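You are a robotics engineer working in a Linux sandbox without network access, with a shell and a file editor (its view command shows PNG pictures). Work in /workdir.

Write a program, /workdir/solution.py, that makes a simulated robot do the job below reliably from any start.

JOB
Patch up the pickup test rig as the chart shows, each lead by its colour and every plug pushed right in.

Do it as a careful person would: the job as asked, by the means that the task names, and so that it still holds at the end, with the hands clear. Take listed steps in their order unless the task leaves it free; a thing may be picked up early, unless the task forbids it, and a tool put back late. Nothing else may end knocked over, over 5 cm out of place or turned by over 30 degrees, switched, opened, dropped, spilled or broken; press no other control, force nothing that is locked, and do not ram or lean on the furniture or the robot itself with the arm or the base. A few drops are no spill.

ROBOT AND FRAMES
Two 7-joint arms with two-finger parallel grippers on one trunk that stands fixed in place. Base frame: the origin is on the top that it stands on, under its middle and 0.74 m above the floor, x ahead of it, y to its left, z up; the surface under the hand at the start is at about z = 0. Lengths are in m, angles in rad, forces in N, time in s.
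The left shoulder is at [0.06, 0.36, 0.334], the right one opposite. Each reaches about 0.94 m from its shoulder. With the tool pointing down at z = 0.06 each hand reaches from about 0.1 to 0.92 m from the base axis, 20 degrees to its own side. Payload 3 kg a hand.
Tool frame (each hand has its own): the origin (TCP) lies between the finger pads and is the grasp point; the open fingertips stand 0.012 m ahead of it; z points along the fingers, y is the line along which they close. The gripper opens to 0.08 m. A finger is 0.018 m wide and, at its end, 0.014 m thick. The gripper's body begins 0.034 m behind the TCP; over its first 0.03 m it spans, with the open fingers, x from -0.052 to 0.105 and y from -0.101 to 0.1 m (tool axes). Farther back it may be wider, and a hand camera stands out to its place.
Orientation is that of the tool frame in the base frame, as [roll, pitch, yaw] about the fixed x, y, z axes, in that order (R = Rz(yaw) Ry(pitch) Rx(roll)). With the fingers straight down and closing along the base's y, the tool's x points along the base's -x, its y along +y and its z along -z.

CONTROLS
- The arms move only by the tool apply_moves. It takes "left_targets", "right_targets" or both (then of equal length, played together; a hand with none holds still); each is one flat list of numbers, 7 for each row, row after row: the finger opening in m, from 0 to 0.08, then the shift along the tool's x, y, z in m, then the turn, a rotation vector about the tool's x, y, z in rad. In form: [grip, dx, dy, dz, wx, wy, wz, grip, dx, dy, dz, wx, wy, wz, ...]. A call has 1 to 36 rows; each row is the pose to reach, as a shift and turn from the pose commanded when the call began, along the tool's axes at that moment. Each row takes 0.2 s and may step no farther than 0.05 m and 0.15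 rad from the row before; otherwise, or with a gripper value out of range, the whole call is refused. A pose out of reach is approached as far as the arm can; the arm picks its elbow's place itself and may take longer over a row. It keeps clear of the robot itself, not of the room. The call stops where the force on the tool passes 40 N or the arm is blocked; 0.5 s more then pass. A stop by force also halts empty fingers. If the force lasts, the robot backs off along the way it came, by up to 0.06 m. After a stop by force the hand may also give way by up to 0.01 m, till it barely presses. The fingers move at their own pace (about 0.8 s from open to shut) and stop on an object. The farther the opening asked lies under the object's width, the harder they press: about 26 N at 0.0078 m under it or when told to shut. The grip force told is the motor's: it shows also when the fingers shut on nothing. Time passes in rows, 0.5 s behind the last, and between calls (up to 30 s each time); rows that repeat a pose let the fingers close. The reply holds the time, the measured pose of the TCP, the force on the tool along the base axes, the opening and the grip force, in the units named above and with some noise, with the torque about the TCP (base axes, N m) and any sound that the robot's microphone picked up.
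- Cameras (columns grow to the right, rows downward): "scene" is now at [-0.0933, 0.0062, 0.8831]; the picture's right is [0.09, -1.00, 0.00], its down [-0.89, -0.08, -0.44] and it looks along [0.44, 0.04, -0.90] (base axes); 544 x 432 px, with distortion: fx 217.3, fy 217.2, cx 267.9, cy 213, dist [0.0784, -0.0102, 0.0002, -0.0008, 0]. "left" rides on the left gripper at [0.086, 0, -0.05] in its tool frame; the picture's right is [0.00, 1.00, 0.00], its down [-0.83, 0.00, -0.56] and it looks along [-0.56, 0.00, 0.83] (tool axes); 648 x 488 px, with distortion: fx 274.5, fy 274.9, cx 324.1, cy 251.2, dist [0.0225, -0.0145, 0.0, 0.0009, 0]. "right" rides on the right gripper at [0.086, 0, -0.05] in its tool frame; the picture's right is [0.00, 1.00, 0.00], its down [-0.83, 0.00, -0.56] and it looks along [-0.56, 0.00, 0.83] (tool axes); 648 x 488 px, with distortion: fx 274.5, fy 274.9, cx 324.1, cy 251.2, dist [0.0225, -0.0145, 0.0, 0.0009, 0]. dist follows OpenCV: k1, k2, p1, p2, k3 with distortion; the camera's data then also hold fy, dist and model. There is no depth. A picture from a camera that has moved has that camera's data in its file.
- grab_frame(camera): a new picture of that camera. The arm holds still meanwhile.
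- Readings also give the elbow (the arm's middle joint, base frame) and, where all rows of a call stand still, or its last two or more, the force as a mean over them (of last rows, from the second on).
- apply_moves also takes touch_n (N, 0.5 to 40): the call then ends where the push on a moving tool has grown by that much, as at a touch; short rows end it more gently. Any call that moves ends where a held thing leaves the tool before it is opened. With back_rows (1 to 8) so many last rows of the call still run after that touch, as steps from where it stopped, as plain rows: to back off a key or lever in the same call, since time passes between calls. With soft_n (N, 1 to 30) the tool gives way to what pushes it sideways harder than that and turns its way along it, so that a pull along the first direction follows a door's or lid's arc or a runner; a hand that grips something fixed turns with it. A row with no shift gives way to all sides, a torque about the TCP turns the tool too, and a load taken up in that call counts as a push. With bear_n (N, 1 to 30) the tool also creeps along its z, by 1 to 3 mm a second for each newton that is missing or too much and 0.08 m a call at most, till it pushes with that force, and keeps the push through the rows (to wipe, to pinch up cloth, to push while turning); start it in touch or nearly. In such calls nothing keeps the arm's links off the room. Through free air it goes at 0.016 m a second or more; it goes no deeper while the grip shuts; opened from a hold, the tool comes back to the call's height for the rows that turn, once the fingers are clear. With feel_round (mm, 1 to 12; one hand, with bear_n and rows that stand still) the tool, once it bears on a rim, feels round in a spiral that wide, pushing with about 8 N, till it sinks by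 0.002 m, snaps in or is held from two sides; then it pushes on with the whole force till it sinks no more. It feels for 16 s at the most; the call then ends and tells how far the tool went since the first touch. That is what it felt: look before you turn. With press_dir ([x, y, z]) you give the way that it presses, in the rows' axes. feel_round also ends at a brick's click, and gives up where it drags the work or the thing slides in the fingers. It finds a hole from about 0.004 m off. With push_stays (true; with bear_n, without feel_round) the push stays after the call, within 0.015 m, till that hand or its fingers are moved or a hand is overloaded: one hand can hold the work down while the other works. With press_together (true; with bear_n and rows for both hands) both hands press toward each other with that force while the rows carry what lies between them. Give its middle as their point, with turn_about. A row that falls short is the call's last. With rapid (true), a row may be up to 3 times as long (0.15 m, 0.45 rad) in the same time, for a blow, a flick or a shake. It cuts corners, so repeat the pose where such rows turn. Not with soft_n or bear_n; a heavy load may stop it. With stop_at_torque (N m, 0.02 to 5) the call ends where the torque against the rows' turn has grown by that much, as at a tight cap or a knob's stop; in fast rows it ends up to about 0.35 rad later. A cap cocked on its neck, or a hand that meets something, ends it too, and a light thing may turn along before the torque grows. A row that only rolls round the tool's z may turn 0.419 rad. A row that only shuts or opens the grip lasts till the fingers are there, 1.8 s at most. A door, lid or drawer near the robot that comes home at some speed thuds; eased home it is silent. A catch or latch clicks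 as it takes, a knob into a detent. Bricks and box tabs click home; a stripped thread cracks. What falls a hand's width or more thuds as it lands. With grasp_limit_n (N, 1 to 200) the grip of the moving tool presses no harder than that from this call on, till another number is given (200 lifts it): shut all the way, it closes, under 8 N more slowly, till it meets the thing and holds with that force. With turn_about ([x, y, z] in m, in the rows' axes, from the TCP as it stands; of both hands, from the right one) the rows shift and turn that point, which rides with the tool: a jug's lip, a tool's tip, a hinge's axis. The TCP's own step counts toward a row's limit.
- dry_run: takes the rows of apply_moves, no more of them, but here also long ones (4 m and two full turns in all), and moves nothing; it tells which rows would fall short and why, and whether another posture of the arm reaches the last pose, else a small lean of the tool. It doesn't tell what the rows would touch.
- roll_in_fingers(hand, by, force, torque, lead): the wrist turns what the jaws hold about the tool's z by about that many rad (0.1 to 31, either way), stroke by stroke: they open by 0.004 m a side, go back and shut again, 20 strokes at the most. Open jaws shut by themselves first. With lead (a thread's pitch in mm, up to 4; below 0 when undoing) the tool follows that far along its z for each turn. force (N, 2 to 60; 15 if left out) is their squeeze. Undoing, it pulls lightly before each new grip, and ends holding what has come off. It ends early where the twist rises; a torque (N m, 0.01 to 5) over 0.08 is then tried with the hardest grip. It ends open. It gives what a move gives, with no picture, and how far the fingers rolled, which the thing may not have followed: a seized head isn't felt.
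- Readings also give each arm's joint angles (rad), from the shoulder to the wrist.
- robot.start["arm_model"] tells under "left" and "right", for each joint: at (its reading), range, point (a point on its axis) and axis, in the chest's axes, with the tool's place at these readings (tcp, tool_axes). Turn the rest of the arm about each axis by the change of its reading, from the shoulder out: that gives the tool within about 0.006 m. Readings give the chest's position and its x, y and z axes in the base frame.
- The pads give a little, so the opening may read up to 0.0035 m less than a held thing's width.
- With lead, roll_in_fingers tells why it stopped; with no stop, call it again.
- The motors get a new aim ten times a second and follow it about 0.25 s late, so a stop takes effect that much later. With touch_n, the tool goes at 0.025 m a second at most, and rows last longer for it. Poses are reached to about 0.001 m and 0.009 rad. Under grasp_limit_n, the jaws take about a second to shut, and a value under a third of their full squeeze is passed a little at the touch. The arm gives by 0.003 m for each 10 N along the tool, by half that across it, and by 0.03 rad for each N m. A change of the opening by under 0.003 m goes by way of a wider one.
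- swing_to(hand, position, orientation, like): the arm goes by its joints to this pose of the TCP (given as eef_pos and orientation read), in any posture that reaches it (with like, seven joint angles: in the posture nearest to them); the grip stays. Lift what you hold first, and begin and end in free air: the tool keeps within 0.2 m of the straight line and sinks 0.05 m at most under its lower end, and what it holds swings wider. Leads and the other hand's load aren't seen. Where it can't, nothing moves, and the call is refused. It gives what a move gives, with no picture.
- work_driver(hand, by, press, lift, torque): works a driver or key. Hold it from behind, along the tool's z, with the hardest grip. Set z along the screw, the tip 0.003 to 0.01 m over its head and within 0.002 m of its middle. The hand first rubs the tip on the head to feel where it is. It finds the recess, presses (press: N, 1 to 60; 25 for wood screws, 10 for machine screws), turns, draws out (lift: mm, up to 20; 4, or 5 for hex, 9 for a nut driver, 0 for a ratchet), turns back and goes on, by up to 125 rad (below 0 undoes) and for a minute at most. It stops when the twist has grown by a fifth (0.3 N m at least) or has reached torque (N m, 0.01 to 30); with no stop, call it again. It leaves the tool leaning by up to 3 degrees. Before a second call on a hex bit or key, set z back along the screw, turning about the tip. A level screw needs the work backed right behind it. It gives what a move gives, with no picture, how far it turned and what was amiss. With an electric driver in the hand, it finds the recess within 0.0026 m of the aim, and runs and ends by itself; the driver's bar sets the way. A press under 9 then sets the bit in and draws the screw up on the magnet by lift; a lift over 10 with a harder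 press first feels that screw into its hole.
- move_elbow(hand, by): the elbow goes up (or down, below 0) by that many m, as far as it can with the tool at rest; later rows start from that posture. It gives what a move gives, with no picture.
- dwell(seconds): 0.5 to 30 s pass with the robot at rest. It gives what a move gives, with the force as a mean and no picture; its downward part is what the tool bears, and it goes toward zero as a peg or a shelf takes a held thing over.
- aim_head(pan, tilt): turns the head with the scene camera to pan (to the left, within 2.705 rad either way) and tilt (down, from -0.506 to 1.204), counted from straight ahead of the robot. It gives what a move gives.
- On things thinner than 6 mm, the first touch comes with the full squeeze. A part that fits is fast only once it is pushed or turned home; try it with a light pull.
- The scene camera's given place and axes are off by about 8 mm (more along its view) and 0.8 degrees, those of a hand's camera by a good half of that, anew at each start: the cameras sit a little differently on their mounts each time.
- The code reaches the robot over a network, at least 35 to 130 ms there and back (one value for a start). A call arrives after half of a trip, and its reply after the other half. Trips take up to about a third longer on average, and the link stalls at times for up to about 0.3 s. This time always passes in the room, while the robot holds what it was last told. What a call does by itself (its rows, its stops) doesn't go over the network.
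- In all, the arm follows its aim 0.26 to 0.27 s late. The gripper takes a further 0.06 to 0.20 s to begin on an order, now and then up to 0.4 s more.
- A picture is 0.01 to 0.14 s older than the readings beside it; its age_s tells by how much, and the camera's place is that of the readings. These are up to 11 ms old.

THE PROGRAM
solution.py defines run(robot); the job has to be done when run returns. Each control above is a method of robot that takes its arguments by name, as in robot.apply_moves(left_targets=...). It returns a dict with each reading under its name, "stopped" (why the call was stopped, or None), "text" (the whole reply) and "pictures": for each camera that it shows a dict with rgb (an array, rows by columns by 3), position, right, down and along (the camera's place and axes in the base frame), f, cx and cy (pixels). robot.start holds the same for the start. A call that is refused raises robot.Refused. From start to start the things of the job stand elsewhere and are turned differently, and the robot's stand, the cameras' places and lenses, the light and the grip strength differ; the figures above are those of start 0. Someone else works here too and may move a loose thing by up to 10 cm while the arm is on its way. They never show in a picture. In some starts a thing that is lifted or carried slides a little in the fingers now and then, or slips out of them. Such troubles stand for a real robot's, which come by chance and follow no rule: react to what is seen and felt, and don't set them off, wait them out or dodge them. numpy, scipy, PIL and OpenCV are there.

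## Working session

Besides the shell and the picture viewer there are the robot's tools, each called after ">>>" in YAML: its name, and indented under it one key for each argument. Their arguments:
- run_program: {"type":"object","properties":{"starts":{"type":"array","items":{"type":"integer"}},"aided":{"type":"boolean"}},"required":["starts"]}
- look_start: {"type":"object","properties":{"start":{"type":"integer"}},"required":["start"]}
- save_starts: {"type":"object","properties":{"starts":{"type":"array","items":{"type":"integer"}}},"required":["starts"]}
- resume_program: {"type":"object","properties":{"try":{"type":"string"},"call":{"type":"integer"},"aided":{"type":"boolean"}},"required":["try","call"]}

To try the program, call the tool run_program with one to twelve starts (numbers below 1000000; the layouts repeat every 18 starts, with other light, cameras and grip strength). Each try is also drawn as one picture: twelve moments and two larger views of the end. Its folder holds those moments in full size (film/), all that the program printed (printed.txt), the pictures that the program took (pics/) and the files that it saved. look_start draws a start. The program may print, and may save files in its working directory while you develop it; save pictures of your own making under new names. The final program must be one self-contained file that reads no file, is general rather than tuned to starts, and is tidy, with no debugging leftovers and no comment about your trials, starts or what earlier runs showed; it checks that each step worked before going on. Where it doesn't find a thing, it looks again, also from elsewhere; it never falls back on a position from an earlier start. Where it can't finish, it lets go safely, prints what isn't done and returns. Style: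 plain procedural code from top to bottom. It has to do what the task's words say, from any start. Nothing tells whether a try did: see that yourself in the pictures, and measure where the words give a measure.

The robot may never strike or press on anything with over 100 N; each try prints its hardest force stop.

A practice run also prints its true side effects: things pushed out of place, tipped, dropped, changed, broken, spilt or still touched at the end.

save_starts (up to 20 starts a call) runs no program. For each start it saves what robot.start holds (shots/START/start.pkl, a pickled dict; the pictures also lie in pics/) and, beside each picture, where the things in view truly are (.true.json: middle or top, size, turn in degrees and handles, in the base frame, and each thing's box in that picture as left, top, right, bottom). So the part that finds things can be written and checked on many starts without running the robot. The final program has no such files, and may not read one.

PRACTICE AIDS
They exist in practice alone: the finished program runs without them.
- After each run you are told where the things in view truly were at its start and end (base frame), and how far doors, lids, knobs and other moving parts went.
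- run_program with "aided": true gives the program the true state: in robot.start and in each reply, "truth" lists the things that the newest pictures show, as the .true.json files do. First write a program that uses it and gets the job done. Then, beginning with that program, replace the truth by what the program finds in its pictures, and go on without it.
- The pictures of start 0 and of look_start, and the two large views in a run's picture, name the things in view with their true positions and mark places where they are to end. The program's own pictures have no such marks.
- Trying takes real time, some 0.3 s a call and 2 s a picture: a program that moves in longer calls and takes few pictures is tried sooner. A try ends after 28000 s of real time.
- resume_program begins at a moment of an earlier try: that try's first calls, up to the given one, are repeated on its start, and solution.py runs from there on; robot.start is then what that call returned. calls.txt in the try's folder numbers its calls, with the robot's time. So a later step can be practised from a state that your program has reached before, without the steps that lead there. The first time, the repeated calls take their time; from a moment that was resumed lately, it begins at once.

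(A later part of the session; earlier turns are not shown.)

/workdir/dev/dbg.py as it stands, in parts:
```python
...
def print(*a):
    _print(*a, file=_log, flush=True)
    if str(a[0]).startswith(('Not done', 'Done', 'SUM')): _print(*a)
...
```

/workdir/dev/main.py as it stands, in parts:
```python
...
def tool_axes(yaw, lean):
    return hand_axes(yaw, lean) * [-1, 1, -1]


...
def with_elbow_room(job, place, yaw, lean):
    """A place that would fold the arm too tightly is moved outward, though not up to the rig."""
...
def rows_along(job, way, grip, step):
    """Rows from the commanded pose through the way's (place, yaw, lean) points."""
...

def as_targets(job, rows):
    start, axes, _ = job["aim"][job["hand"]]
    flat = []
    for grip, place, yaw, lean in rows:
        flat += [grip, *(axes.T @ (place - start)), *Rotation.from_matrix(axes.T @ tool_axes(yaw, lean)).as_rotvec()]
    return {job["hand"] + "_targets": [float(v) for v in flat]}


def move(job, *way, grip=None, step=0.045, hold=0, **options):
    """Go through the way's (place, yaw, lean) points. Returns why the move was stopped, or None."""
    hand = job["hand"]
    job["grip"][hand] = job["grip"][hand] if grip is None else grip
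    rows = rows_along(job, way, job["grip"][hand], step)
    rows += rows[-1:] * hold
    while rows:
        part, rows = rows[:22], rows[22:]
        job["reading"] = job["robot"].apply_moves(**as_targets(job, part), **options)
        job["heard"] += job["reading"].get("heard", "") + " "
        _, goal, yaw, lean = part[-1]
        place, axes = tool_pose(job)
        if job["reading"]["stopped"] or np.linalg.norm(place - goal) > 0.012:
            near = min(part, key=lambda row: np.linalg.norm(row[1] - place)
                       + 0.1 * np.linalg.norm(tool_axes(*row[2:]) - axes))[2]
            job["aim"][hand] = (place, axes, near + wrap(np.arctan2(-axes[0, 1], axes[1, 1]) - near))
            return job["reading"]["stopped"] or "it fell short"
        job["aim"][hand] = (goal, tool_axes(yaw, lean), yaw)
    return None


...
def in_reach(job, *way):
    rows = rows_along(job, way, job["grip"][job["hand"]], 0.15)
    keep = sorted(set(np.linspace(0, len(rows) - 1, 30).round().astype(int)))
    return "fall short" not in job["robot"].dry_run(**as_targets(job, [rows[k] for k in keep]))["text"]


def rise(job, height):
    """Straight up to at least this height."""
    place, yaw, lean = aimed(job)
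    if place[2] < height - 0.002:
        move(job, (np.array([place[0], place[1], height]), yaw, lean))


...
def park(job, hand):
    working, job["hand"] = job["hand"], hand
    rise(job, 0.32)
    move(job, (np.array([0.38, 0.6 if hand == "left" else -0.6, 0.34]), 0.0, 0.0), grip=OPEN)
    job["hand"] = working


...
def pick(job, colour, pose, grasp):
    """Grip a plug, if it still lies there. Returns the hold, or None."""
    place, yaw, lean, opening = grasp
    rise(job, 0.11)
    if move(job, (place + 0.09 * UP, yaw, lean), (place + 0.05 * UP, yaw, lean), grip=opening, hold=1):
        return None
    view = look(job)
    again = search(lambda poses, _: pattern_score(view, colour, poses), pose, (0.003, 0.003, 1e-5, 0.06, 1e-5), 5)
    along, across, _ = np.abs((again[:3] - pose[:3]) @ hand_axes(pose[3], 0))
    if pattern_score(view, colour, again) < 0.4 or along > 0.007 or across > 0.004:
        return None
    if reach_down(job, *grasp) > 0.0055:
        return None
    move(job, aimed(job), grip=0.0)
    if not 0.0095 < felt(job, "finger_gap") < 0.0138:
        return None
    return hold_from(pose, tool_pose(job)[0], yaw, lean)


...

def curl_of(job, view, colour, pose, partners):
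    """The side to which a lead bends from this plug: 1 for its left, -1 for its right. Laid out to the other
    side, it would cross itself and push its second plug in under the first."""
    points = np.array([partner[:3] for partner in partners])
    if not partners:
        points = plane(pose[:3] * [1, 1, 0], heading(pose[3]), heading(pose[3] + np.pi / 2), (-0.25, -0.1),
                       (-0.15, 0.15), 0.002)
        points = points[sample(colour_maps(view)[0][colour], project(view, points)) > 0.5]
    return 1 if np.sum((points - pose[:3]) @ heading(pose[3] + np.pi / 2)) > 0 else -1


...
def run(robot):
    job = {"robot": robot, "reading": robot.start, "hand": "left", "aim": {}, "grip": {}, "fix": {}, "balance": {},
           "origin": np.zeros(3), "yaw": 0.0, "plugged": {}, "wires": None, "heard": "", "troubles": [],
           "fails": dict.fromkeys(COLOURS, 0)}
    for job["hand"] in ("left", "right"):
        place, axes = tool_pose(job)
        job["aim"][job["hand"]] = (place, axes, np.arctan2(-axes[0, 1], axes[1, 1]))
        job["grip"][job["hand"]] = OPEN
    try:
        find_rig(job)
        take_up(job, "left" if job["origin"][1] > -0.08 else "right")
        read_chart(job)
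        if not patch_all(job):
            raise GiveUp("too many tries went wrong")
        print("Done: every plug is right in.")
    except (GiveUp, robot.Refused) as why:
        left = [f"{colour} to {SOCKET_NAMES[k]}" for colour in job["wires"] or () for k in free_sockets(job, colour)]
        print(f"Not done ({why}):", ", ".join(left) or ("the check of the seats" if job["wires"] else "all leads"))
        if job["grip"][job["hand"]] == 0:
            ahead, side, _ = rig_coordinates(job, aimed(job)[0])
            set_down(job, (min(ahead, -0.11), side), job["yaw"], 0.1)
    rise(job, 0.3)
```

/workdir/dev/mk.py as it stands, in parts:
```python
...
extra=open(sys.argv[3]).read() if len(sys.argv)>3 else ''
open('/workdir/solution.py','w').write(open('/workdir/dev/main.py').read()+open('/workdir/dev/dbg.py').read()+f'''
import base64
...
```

```bash
cd /workdir && python - <<'E'
s=open('dev/main.py').read()
old=s[s.index("def as_targets(job, rows):"):s.index("def move(job")]
new='''def as_targets(job, rows, longest=(0.049, 0.145)):
    """The rows as the robot takes them, with more put in where one would shift or turn too far."""
    start, axes, _ = job["aim"][job["hand"]]
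    flat, before = [], np.zeros(6)
    for grip, place, yaw, lean in rows:
        turn = Rotation.from_matrix(axes.T @ tool_axes(yaw, lean))
        row = np.r_[axes.T @ (place - start), turn.as_rotvec()]
        size = np.linalg.norm((row - before)[:3]), (Rotation.from_rotvec(-before[3:]) * turn).magnitude()
        for part in np.linspace(before, row, 2 + int(np.max(np.divide(size, longest))))[1:]:
            flat += [float(grip), *part.tolist()]
        before = row
    return {job["hand"] + "_targets": flat}


'''
s=s.replace(old,new)
s=s.replace('''    return "fall short" not in job["robot"].dry_run(**as_targets(job, [rows[k] for k in keep]))["text"]
''','''    return "fall short" not in job["robot"].dry_run(**as_targets(job, [rows[k] for k in keep], np.inf))["text"]
''')
s=s.replace("or along > 0.007 or across > 0.004:","or along > 0.01 or across > 0.004:")
open('dev/main.py','w').write(s)
E
awk 'length>120' dev/main.py
cat > dev/t27.py <<'E'
import sys; sys.path.insert(0,'/workdir/dev')
from main import *
import main_v6 as old
rng=np.random.default_rng(0); worst=np.zeros(2); over=0; n=0; most=0; same=0
for t in range(3000):
    p=lambda:(np.array([rng.uniform(.25,.5),rng.uniform(-.3,.5),rng.uniform(.015,.41)]),rng.uniform(-1.6,1.6),rng.uniform(-.4,.5))
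    a,b=p(),p()
    job={'hand':'left','origin':np.array([.425,.01,0]),'yaw':0.,'aim':{}}
    a=(with_elbow_room(job,*a),)+a[1:]
    job['aim']['left']=(a[0],tool_axes(*a[1:])@Rotation.from_rotvec(rng.normal(0,.01,3)).as_matrix(),a[1])
    rows=rows_along(job,[b],.08,.045)[:22]
    def steps(T):
        R=np.vstack([np.zeros(7),np.reshape(T['left_targets'],(-1,7))])
        r=Rotation.from_rotvec(R[:,4:])
        return np.array([np.linalg.norm(np.diff(R[:,1:4],axis=0),axis=1).max(),(r[:-1].inv()*r[1:]).magnitude().max()]),len(R)-1
    s,k=steps(as_targets(job,rows)); worst=np.maximum(worst,s); most=max(most,k)
    so,ko=steps(old.as_targets(job,rows)); over+=(so>[.05,.15]).any()
    same+= k==ko and np.allclose(as_targets(job,rows)['left_targets'],old.as_targets(job,rows)['left_targets'])
    assert np.allclose(as_targets(job,rows,np.inf)['left_targets'],old.as_targets(job,rows)['left_targets'])
print(worst,most,'old over',over,'same',same)
E
python dev/t27.py
```

```text
[0.04896882 0.14450631] 23 old over 71 same 2923
```

```bash
cd /workdir && cp dev/main.py dev/main_v7.py && sed 's/"left" if job\["origin"\]\[1\] > -0.08 else "right"/"right"/' dev/main.py > /tmp/r.py && diff /tmp/r.py dev/main.py; cat /tmp/r.py dev/dbg.py > solution.py
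```

```text
1279c1279
<         take_up(job, "right")
---
>         take_up(job, "left" if job["origin"][1] > -0.08 else "right")
```

>>> run_program:
  starts: [304,348]

```text
start 304: the program ran to its end; ended at 482 s after 274 calls; force stops 0; side effects: none; picture: runs/019_start304/film.png
truly, at the start (base frame, m): red patch lead middle [0.238, -0.085, 0.005]; red jack plug middle [0.358, -0.109, 0.006], turned 70.0 degrees; red jack plug middle [0.346, -0.143, 0.007], turned 71.0 degrees; blue patch lead middle [0.266, 0.123, 0.003]; blue jack plug middle [0.39, 0.118, 0.007], turned 77.0 degrees; blue jack plug middle [0.379, 0.073, 0.007], turned 77.0 degrees; green patch lead middle [0.196, -0.196, 0.003]; green jack plug middle [0.318, -0.213, 0.007], turned 71.0 degrees; green jack plug middle [0.303, -0.257, 0.007], turned 71.0 degrees; orange patch lead middle [0.255, -0.038, 0.003]; orange jack plug middle [0.367, 0.016, 0.007], turned 104.0 degrees; orange jack plug middle [0.378, -0.025, 0.007], turned 105.0 degrees; patch chart middle [0.686, -0.08, 0.133], turned -90.0 degrees; red scrap tray middle [0.33, -0.515, 0.014], turned -90.0 degrees; pickup leaflet middle [0.579, -0.71, 0.133], turned -90.0 degrees
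truly, at the end (base frame, m): red patch lead middle [0.364, 0.1, 0.024]; red jack plug middle [0.466, 0.006, 0.03], turned 90.0 degrees; red jack plug middle [0.466, 0.19, 0.03], turned 91.0 degrees; blue patch lead middle [0.351, 0.029, 0.015]; blue jack plug middle [0.466, 0.1, 0.03], turned 90.0 degrees; blue jack plug middle [0.466, -0.038, 0.03], turned 90.0 degrees; green patch lead middle [0.347, -0.113, 0.016]; green jack plug middle [0.466, -0.082, 0.03], turned 90.0 degrees; green jack plug middle [0.467, -0.151, 0.03], turned 90.0 degrees; orange patch lead middle [0.347, -0.233, 0.015]; orange jack plug middle [0.467, -0.197, 0.03], turned 90.0 degrees; orange jack plug middle [0.467, -0.274, 0.03], turned 90.0 degrees; patch chart middle [0.686, -0.08, 0.133], turned -90.0 degrees; red scrap tray middle [0.33, -0.515, 0.014], turned -90.0 degrees
Done: every plug is right in.

start 348: the program ran to its end; ended at 495 s after 281 calls; force stops 0; side effects: none; picture: runs/019_start348/film.png
truly, at the start (base frame, m): red patch lead middle [0.207, -0.053, 0.005]; red jack plug middle [0.332, -0.083, 0.007], turned 68.0 degrees; red jack plug middle [0.288, -0.148, 0.007], turned 52.0 degrees; blue patch lead middle [0.214, 0.15, 0.003]; blue jack plug middle [0.336, 0.172, 0.007], turned 90.0 degrees; blue jack plug middle [0.336, 0.126, 0.007], turned 90.0 degrees; green patch lead middle [0.246, -0.317, 0.003]; green jack plug middle [0.344, -0.242, 0.007], turned 117.0 degrees; green jack plug middle [0.365, -0.283, 0.007], turned 117.0 degrees; orange patch lead middle [0.247, -0.014, 0.005]; orange jack plug middle [0.368, 0.027, 0.007], turned 100.0 degrees; orange jack plug middle [0.368, -0.031, 0.007], turned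 96.0 degrees; patch chart middle [0.636, -0.03, 0.133], turned -90.0 degrees; red scrap tray middle [0.28, -0.465, 0.014], turned -90.0 degrees
truly, at the end (base frame, m): red patch lead middle [0.313, 0.15, 0.024]; red jack plug middle [0.416, 0.056, 0.03], turned 90.0 degrees; red jack plug middle [0.416, 0.24, 0.03], turned 91.0 degrees; blue patch lead middle [0.301, 0.079, 0.016]; blue jack plug middle [0.416, 0.15, 0.03], turned 90.0 degrees; blue jack plug middle [0.416, 0.012, 0.03], turned 90.0 degrees; green patch lead middle [0.297, -0.07, 0.014]; green jack plug middle [0.416, -0.032, 0.03], turned 90.0 degrees; green jack plug middle [0.416, -0.101, 0.03], turned 90.0 degrees; orange patch lead middle [0.304, -0.185, 0.017]; orange jack plug middle [0.417, -0.224, 0.03], turned 90.0 degrees; orange jack plug middle [0.416, -0.147, 0.03], turned 90.0 degrees; patch chart middle [0.636, -0.03, 0.133], turned -90.0 degrees; red scrap tray middle [0.28, -0.465, 0.014], turned -90.0 degrees
Done: every plug is right in.
```

```bash
cd /workdir && python - <<'E'
s=open('dev/main.py').read()
assert s.endswith("    rise(job, 0.3)\n")
s=s[:-len("    rise(job, 0.3)\n")]+'    park(job, job["hand"])\n'
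open('dev/main.py','w').write(s)
import ast,re,collections
t=ast.parse(s)
loads=collections.Counter(n.id for n in ast.walk(t) if isinstance(n,ast.Name) and isinstance(n.ctx,ast.Load))
for n in t.body:
    names=[n.name] if isinstance(n,(ast.FunctionDef,ast.ClassDef)) else [x.id for x in ast.walk(n) if isinstance(x,ast.Name) and isinstance(x.ctx,ast.Store)] if isinstance(n,ast.Assign) else [(a.asname or a.name) for a in n.names] if isinstance(n,(ast.Import,ast.ImportFrom)) else []
    for x in names:
        if not loads[x] and x not in('run','_'): print('unused top',x)
    if isinstance(n,ast.FunctionDef):
        L={x.id for x in ast.walk(n) if isinstance(x,ast.Name) and isinstance(x.ctx,ast.Load)}
        S={x.id for x in ast.walk(n) if isinstance(x,ast.Name) and isinstance(x.ctx,ast.Store)}|{a.arg for x in ast.walk(n) if isinstance(x,ast.arguments) for a in x.args+x.kwonlyargs}
        if S-L-{'_'}: print(n.name,'unused',S-L-{'_'})
E
grep -n "open(\|pickle\|truth\|print(" dev/main.py; awk 'length>120' dev/main.py; cp dev/main.py dev/main_v8.py; cp dev/main.py solution.py; md5sum solution.py
```

```text
curl_of unused {'job'}
1283:        print("Done: every plug is right in.")
1286:        print(f"Not done ({why}):", ", ".join(left) or ("the check of the seats" if job["wires"] else "all leads"))
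01b738a32e7e50f94c1c1ce56b6cbbef  solution.py
```

```bash
cd /workdir && sed -i 's/def curl_of(job, view,/def curl_of(view,/; s/curl_of(job, view,/curl_of(view,/' dev/main.py && grep -n "curl_of" dev/main.py && cp dev/main.py dev/main_v8.py && cp dev/main.py solution.py && python -c "import solution" && md5sum solution.py && python -c "print([(s, s%18) for s in (5400,5406,5407,5415,5403,5416,5410,5401,5409)])"
```

```text
1116:def curl_of(view, colour, pose, partners):
1174:        curl = curl_of(view, colour, pose, [other for name, other in rest if name == colour])
67926066e94469688bf683933b262338  solution.py
[(5400, 0), (5406, 6), (5407, 7), (5415, 15), (5403, 3), (5416, 16), (5410, 10), (5401, 1), (5409, 9)]
```

>>> run_program:
  starts: [5400,5406,5407,5415,5403,5416,5410,5401,5409]

```text
start 5400: the program ran to its end; ended at 452 s after 270 calls; force stops 0; side effects: none; picture: runs/020_start5400/film.png
truly, at the start (base frame, m): red patch lead middle [0.292, -0.101, 0.003]; red jack plug middle [0.406, -0.055, 0.007], turned 101.0 degrees; red jack plug middle [0.415, -0.1, 0.007], turned 101.0 degrees; blue patch lead middle [0.267, 0.181, 0.003]; blue jack plug middle [0.382, 0.226, 0.007], turned 101.0 degrees; blue jack plug middle [0.39, 0.18, 0.007], turned 101.0 degrees; green patch lead middle [0.18, -0.106, 0.004]; green jack plug middle [0.304, -0.095, 0.007], turned 82.0 degrees; green jack plug middle [0.296, -0.148, 0.007], turned 83.0 degrees; orange patch lead middle [0.258, 0.108, 0.003]; orange jack plug middle [0.382, 0.12, 0.007], turned 85.0 degrees; orange jack plug middle [0.378, 0.074, 0.007], turned 85.0 degrees; patch chart middle [0.686, 0.02, 0.133], turned -90.0 degrees
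truly, at the end (base frame, m): red patch lead middle [0.367, 0.199, 0.024]; red jack plug middle [0.466, 0.106, 0.03], turned 90.0 degrees; red jack plug middle [0.466, 0.29, 0.03], turned 91.0 degrees; blue patch lead middle [0.35, 0.129, 0.016]; blue jack plug middle [0.466, 0.2, 0.03], turned 90.0 degrees; blue jack plug middle [0.466, 0.062, 0.03], turned 90.0 degrees; green patch lead middle [0.347, -0.014, 0.016]; green jack plug middle [0.466, 0.018, 0.03], turned 90.0 degrees; green jack plug middle [0.466, -0.051, 0.03], turned 90.0 degrees; orange patch lead middle [0.347, -0.132, 0.014]; orange jack plug middle [0.466, -0.097, 0.03], turned 90.0 degrees; orange jack plug middle [0.466, -0.174, 0.03], turned 90.0 degrees; pickup leaflet middle [0.579, -0.61, 0.133], turned -90.0 degrees; red scrap tray middle [0.33, -0.415, 0.014], turned -90.0 degrees; new copper coil middle [0.3, -0.785, 0.006], turned -82.0 degrees; pickup baseplate middle [0.38, -0.81, 0.009], turned -94.0 degrees
Done: every plug is right in.

start 5406: the program ran to its end; ended at 487 s after 277 calls; force stops 0; side effects: none; picture: runs/020_start5406/film.png
truly, at the start (base frame, m): red patch lead middle [0.207, -0.054, 0.005]; red jack plug middle [0.332, -0.083, 0.007], turned 68.0 degrees; red jack plug middle [0.288, -0.148, 0.007], turned 52.0 degrees; blue patch lead middle [0.214, 0.15, 0.003]; blue jack plug middle [0.336, 0.172, 0.007], turned 90.0 degrees; blue jack plug middle [0.336, 0.126, 0.007], turned 90.0 degrees; green patch lead middle [0.246, -0.317, 0.003]; green jack plug middle [0.344, -0.242, 0.007], turned 117.0 degrees; green jack plug middle [0.365, -0.283, 0.007], turned 117.0 degrees; orange patch lead middle [0.247, -0.014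, 0.005]; orange jack plug middle [0.368, 0.027, 0.007], turned 100.0 degrees; orange jack plug middle [0.368, -0.031, 0.007], turned 96.0 degrees; patch chart middle [0.636, -0.03, 0.133], turned -90.0 degrees; red scrap tray middle [0.28, -0.465, 0.014], turned -90.0 degrees
truly, at the end (base frame, m): red patch lead middle [0.317, 0.149, 0.024]; red jack plug middle [0.416, 0.056, 0.03], turned 90.0 degrees; red jack plug middle [0.416, 0.24, 0.03], turned 90.0 degrees; blue patch lead middle [0.3, 0.079, 0.016]; blue jack plug middle [0.416, 0.15, 0.03], turned 90.0 degrees; blue jack plug middle [0.416, 0.012, 0.03], turned 90.0 degrees; green patch lead middle [0.297, -0.071, 0.016]; green jack plug middle [0.416, -0.032, 0.03], turned 89.0 degrees; green jack plug middle [0.416, -0.101, 0.03], turned 90.0 degrees; orange patch lead middle [0.303, -0.189, 0.017]; orange jack plug middle [0.416, -0.224, 0.03], turned 90.0 degrees; orange jack plug middle [0.416, -0.147, 0.03], turned 90.0 degrees; pickup leaflet middle [0.529, -0.66, 0.133], turned -90.0 degrees; red scrap tray middle [0.28, -0.465, 0.014], turned -90.0 degrees; cream pickup cover middle [0.395, -0.87, 0.009], turned -87.0 degrees; pickup baseplate middle [0.33, -0.86, 0.009], turned -94.0 degrees
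Done: every plug is right in.

start 5407: the program ran to its end; ended at 462 s after 266 calls; force stops 0; side effects: none; picture: runs/020_start5407/film.png
truly, at the start (base frame, m): red patch lead middle [0.238, -0.035, 0.007]; red jack plug middle [0.359, -0.048, 0.007], turned -92.0 degrees; red jack plug middle [0.342, -0.083, 0.008], turned -122.0 degrees; blue patch lead middle [0.238, 0.255, 0.003]; blue jack plug middle [0.351, 0.205, 0.007], turned 56.0 degrees; blue jack plug middle [0.325, 0.167, 0.007], turned 56.0 degrees; green patch lead middle [0.217, -0.109, 0.003]; green jack plug middle [0.34, -0.123, 0.007], turned 73.0 degrees; green jack plug middle [0.326, -0.167, 0.007], turned 73.0 degrees; orange patch lead middle [0.236, 0.034, 0.003]; orange jack plug middle [0.344, 0.079, 0.007], turned 97.0 degrees; orange jack plug middle [0.364, 0.044, 0.007], turned 104.0 degrees; patch chart middle [0.686, 0.02, 0.133], turned -90.0 degrees
truly, at the end (base frame, m): red patch lead middle [0.357, 0.197, 0.02]; red jack plug middle [0.466, 0.106, 0.03], turned -90.0 degrees; red jack plug middle [0.466, 0.29, 0.03], turned -90.0 degrees; blue patch lead middle [0.351, 0.129, 0.015]; blue jack plug middle [0.466, 0.2, 0.03], turned 90.0 degrees; blue jack plug middle [0.466, 0.062, 0.03], turned 90.0 degrees; green patch lead middle [0.355, -0.009, 0.017]; green jack plug middle [0.467, -0.051, 0.03], turned 90.0 degrees; green jack plug middle [0.466, 0.018, 0.03], turned 90.0 degrees; orange patch lead middle [0.347, -0.132, 0.015]; orange jack plug middle [0.466, -0.097, 0.03], turned 90.0 degrees; orange jack plug middle [0.467, -0.174, 0.03], turned 90.0 degrees; pickup leaflet middle [0.579, -0.61, 0.133], turned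 -90.0 degrees; red scrap tray middle [0.33, -0.415, 0.014], turned -90.0 degrees; new copper coil middle [0.3, -0.785, 0.006], turned -82.0 degrees; pickup baseplate middle [0.38, -0.81, 0.009], turned -94.0 degrees
Done: every plug is right in.

start 5415: the program ran to its end; ended at 477 s after 272 calls; force stops 0; side effects: none; picture: runs/020_start5415/film.png
truly, at the start (base frame, m): red patch lead middle [0.252, -0.032, 0.006]; red jack plug middle [0.373, -0.05, 0.007], turned 74.0 degrees; red jack plug middle [0.363, -0.084, 0.007], turned 75.0 degrees; blue patch lead middle [0.269, 0.196, 0.003]; blue jack plug middle [0.389, 0.224, 0.007], turned 92.0 degrees; blue jack plug middle [0.391, 0.178, 0.007], turned 92.0 degrees; green patch lead middle [0.282, -0.221, 0.003]; green jack plug middle [0.399, -0.182, 0.007], turned 98.0 degrees; green jack plug middle [0.406, -0.228, 0.007], turned 98.0 degrees; orange patch lead middle [0.277, 0.012, 0.003]; orange jack plug middle [0.374, 0.087, 0.007], turned 111.0 degrees; orange jack plug middle [0.398, 0.044, 0.007], turned 119.0 degrees; patch chart middle [0.686, 0.02, 0.133], turned -90.0 degrees; red scrap tray middle [0.33, -0.415, 0.014], turned -90.0 degrees
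truly, at the end (base frame, m): red patch lead middle [0.367, 0.199, 0.024]; red jack plug middle [0.466, 0.106, 0.03], turned 90.0 degrees; red jack plug middle [0.466, 0.29, 0.03], turned 91.0 degrees; blue patch lead middle [0.351, 0.129, 0.016]; blue jack plug middle [0.466, 0.2, 0.03], turned 90.0 degrees; blue jack plug middle [0.466, 0.062, 0.03], turned 90.0 degrees; green patch lead middle [0.347, -0.02, 0.015]; green jack plug middle [0.466, 0.018, 0.03], turned 90.0 degrees; green jack plug middle [0.466, -0.051, 0.03], turned 90.0 degrees; orange patch lead middle [0.354, -0.139, 0.018]; orange jack plug middle [0.467, -0.174, 0.03], turned 90.0 degrees; orange jack plug middle [0.467, -0.097, 0.03], turned 90.0 degrees; pickup leaflet middle [0.579, -0.61, 0.133], turned -90.0 degrees; red scrap tray middle [0.33, -0.415, 0.014], turned -90.0 degrees; new copper coil middle [0.3, -0.785, 0.006], turned -82.0 degrees; pickup baseplate middle [0.38, -0.81, 0.009], turned -94.0 degrees
Done: every plug is right in.

start 5403: the program ran to its end; ended at 461 s after 278 calls; force stops 0; side effects: none; picture: runs/020_start5403/film.png
truly, at the start (base frame, m): red patch lead middle [0.265, -0.026, 0.003]; red jack plug middle [0.383, 0.011, 0.007], turned 97.0 degrees; red jack plug middle [0.389, -0.034, 0.007], turned 97.0 degrees; blue patch lead middle [0.264, 0.177, 0.003]; blue jack plug middle [0.378, 0.225, 0.007], turned 102.0 degrees; blue jack plug middle [0.388, 0.18, 0.007], turned 102.0 degrees; green patch lead middle [0.287, -0.209, 0.003]; green jack plug middle [0.388, -0.138, 0.007], turned 114.0 degrees; green jack plug middle [0.407, -0.18, 0.007], turned 114.0 degrees; orange patch lead middle [0.254, 0.038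, 0.003]; orange jack plug middle [0.362, 0.1, 0.007], turned 109.0 degrees; orange jack plug middle [0.377, 0.056, 0.007], turned 109.0 degrees; patch chart middle [0.686, 0.02, 0.133], turned -90.0 degrees; red scrap tray middle [0.33, -0.415, 0.014], turned -90.0 degrees
truly, at the end (base frame, m): red patch lead middle [0.371, 0.198, 0.023]; red jack plug middle [0.466, 0.106, 0.03], turned 90.0 degrees; red jack plug middle [0.466, 0.29, 0.03], turned 91.0 degrees; blue patch lead middle [0.35, 0.129, 0.016]; blue jack plug middle [0.466, 0.2, 0.03], turned 90.0 degrees; blue jack plug middle [0.466, 0.062, 0.03], turned 90.0 degrees; green patch lead middle [0.354, -0.014, 0.017]; green jack plug middle [0.466, -0.051, 0.03], turned 90.0 degrees; green jack plug middle [0.466, 0.018, 0.03], turned 90.0 degrees; orange patch lead middle [0.347, -0.132, 0.015]; orange jack plug middle [0.466, -0.097, 0.03], turned 90.0 degrees; orange jack plug middle [0.467, -0.174, 0.03], turned 90.0 degrees; pickup leaflet middle [0.579, -0.61, 0.133], turned -90.0 degrees; red scrap tray middle [0.33, -0.415, 0.014], turned -90.0 degrees; new copper coil middle [0.3, -0.785, 0.006], turned -82.0 degrees; pickup baseplate middle [0.38, -0.81, 0.009], turned -94.0 degrees
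Done: every plug is right in.

start 5416: the program ran to its end; ended at 436 s after 259 calls; force stops 0; side effects: none; picture: runs/020_start5416/film.png
truly, at the start (base frame, m): red patch lead middle [0.238, -0.085, 0.005]; red jack plug middle [0.358, -0.11, 0.006], turned 70.0 degrees; red jack plug middle [0.346, -0.143, 0.007], turned 71.0 degrees; blue patch lead middle [0.266, 0.123, 0.003]; blue jack plug middle [0.39, 0.118, 0.007], turned 77.0 degrees; blue jack plug middle [0.379, 0.073, 0.007], turned 77.0 degrees; green patch lead middle [0.196, -0.196, 0.003]; green jack plug middle [0.318, -0.213, 0.007], turned 71.0 degrees; green jack plug middle [0.303, -0.257, 0.007], turned 71.0 degrees; orange patch lead middle [0.255, -0.038, 0.003]; orange jack plug middle [0.367, 0.016, 0.007], turned 104.0 degrees; orange jack plug middle [0.378, -0.026, 0.007], turned 105.0 degrees; patch chart middle [0.686, -0.08, 0.133], turned -90.0 degrees; red scrap tray middle [0.33, -0.515, 0.014], turned -90.0 degrees
truly, at the end (base frame, m): red patch lead middle [0.367, 0.099, 0.024]; red jack plug middle [0.466, 0.006, 0.03], turned 90.0 degrees; red jack plug middle [0.466, 0.19, 0.03], turned 90.0 degrees; blue patch lead middle [0.351, 0.029, 0.016]; blue jack plug middle [0.466, 0.1, 0.03], turned 90.0 degrees; blue jack plug middle [0.466, -0.038, 0.03], turned 90.0 degrees; green patch lead middle [0.347, -0.114, 0.016]; green jack plug middle [0.466, -0.082, 0.03], turned 90.0 degrees; green jack plug middle [0.466, -0.151, 0.03], turned 90.0 degrees; orange patch lead middle [0.347, -0.233, 0.014]; orange jack plug middle [0.466, -0.197, 0.03], turned 90.0 degrees; orange jack plug middle [0.466, -0.274, 0.03], turned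 90.0 degrees; pickup leaflet middle [0.579, -0.71, 0.133], turned -90.0 degrees; red scrap tray middle [0.33, -0.515, 0.014], turned -90.0 degrees; new copper coil middle [0.3, -0.885, 0.006], turned -82.0 degrees
Done: every plug is right in.

start 5410: the program ran to its end; ended at 484 s after 279 calls; force stops 0; side effects: none; picture: runs/020_start5410/film.png
truly, at the start (base frame, m): red patch lead middle [0.291, 0.286, 0.003]; red jack plug middle [0.407, 0.327, 0.007], turned 99.0 degrees; red jack plug middle [0.414, 0.282, 0.007], turned 99.0 degrees; blue patch lead middle [0.277, 0.553, 0.003]; blue jack plug middle [0.399, 0.573, 0.007], turned 89.0 degrees; blue jack plug middle [0.398, 0.527, 0.007], turned 89.0 degrees; green patch lead middle [0.279, 0.206, 0.003]; green jack plug middle [0.402, 0.193, 0.007], turned 73.0 degrees; green jack plug middle [0.389, 0.149, 0.007], turned 73.0 degrees; orange patch lead middle [0.284, 0.408, 0.003]; orange jack plug middle [0.39, 0.472, 0.007], turned 110.0 degrees; orange jack plug middle [0.406, 0.429, 0.007], turned 110.0 degrees; red scrap tray middle [0.33, -0.065, 0.014], turned -90.0 degrees; pickup leaflet middle [0.579, -0.26, 0.133], turned -90.0 degrees; patch chart middle [0.686, 0.37, 0.133], turned -90.0 degrees
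truly, at the end (base frame, m): red patch lead middle [0.366, 0.549, 0.025]; red jack plug middle [0.466, 0.456, 0.03], turned 90.0 degrees; red jack plug middle [0.466, 0.64, 0.03], turned 91.0 degrees; blue patch lead middle [0.351, 0.479, 0.016]; blue jack plug middle [0.466, 0.55, 0.03], turned 90.0 degrees; blue jack plug middle [0.466, 0.412, 0.03], turned 90.0 degrees; green patch lead middle [0.347, 0.336, 0.016]; green jack plug middle [0.466, 0.368, 0.03], turned 90.0 degrees; green jack plug middle [0.466, 0.299, 0.03], turned 90.0 degrees; orange patch lead middle [0.347, 0.218, 0.014]; orange jack plug middle [0.466, 0.253, 0.03], turned 90.0 degrees; orange jack plug middle [0.466, 0.176, 0.03], turned 90.0 degrees; cream pickup cover middle [0.445, -0.47, 0.009], turned -87.0 degrees; pickup baseplate middle [0.38, -0.46, 0.009], turned -94.0 degrees; new copper coil middle [0.3, -0.435, 0.006], turned -82.0 degrees
Done: every plug is right in.

start 5401: the program ran to its end; ended at 469 s after 271 calls; force stops 0; side effects: none; picture: runs/020_start5401/film.png
truly, at the start (base frame, m): red patch lead middle [0.273, -0.014, 0.003]; red jack plug middle [0.393, -0.044, 0.007], turned 65.0 degrees; red jack plug middle [0.374, -0.086, 0.007], turned 65.0 degrees; blue patch lead middle [0.28, 0.189, 0.003]; blue jack plug middle [0.4, 0.22, 0.007], turned 94.0 degrees; blue jack plug middle [0.403, 0.174, 0.007], turned 94.0 degrees; green patch lead middle [0.292, -0.249, 0.003]; green jack plug middle [0.396, -0.182, 0.007], turned 112.0 degrees; green jack plug middle [0.413, -0.225, 0.007], turned 112.0 degrees; orange patch lead middle [0.278, 0.085, 0.003]; orange jack plug middle [0.398, 0.115, 0.007], turned 93.0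 degrees; orange jack plug middle [0.401, 0.07, 0.007], turned 93.0 degrees; patch chart middle [0.686, 0.03, 0.133], turned -91.0 degrees
truly, at the end (base frame, m): red patch lead middle [0.369, 0.198, 0.024]; red jack plug middle [0.466, 0.106, 0.03], turned 90.0 degrees; red jack plug middle [0.466, 0.29, 0.03], turned 90.0 degrees; blue patch lead middle [0.351, 0.129, 0.016]; blue jack plug middle [0.466, 0.2, 0.03], turned 90.0 degrees; blue jack plug middle [0.466, 0.062, 0.03], turned 90.0 degrees; green patch lead middle [0.347, -0.021, 0.014]; green jack plug middle [0.466, 0.018, 0.03], turned 90.0 degrees; green jack plug middle [0.466, -0.051, 0.03], turned 90.0 degrees; orange patch lead middle [0.353, -0.139, 0.018]; orange jack plug middle [0.466, -0.174, 0.03], turned 90.0 degrees; orange jack plug middle [0.466, -0.097, 0.03], turned 90.0 degrees; pickup leaflet middle [0.579, -0.61, 0.133], turned -90.0 degrees; red scrap tray middle [0.33, -0.415, 0.014], turned -90.0 degrees; new copper coil middle [0.3, -0.785, 0.006], turned -82.0 degrees; pickup baseplate middle [0.38, -0.81, 0.009], turned -94.0 degrees
Done: every plug is right in.

start 5409: the program ran to its end; ended at 475 s after 274 calls; force stops 0; side effects: none; picture: runs/020_start5409/film.png
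truly, at the start (base frame, m): red patch lead middle [0.255, -0.018, 0.003]; red jack plug middle [0.379, -0.023, 0.007], turned 77.0 degrees; red jack plug middle [0.368, -0.067, 0.007], turned 77.0 degrees; blue patch lead middle [0.248, 0.215, 0.003]; blue jack plug middle [0.372, 0.219, 0.007], turned 82.0 degrees; blue jack plug middle [0.365, 0.174, 0.007], turned 82.0 degrees; green patch lead middle [0.276, -0.121, 0.003]; green jack plug middle [0.387, -0.175, 0.007], turned 54.0 degrees; green jack plug middle [0.36, -0.212, 0.007], turned 54.0 degrees; orange patch lead middle [0.284, 0.089, 0.003]; orange jack plug middle [0.403, 0.123, 0.007], turned 95.0 degrees; orange jack plug middle [0.407, 0.077, 0.007], turned 95.0 degrees; patch chart middle [0.686, 0.02, 0.133], turned -90.0 degrees; red scrap tray middle [0.33, -0.415, 0.014], turned -90.0 degrees; pickup leaflet middle [0.579, -0.61, 0.133], turned -90.0 degrees
truly, at the end (base frame, m): red patch lead middle [0.369, 0.199, 0.024]; red jack plug middle [0.466, 0.106, 0.03], turned 90.0 degrees; red jack plug middle [0.466, 0.29, 0.03], turned 90.0 degrees; blue patch lead middle [0.351, 0.129, 0.016]; blue jack plug middle [0.466, 0.2, 0.03], turned 90.0 degrees; blue jack plug middle [0.466, 0.062, 0.03], turned 90.0 degrees; green patch lead middle [0.347, -0.014, 0.016]; green jack plug middle [0.466, 0.018, 0.03], turned 90.0 degrees; green jack plug middle [0.466, -0.051, 0.03], turned 90.0 degrees; orange patch lead middle [0.347, -0.132, 0.014]; orange jack plug middle [0.466, -0.097, 0.03], turned 90.0 degrees; orange jack plug middle [0.466, -0.174, 0.03], turned 90.0 degrees; pickup leaflet middle [0.579, -0.61, 0.133], turned -90.0 degrees; red scrap tray middle [0.33, -0.415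, 0.014], turned -90.0 degrees; new copper coil middle [0.3, -0.785, 0.006], turned -82.0 degrees; pickup baseplate middle [0.38, -0.81, 0.009], turned -94.0 degrees
Done: every plug is right in.
```

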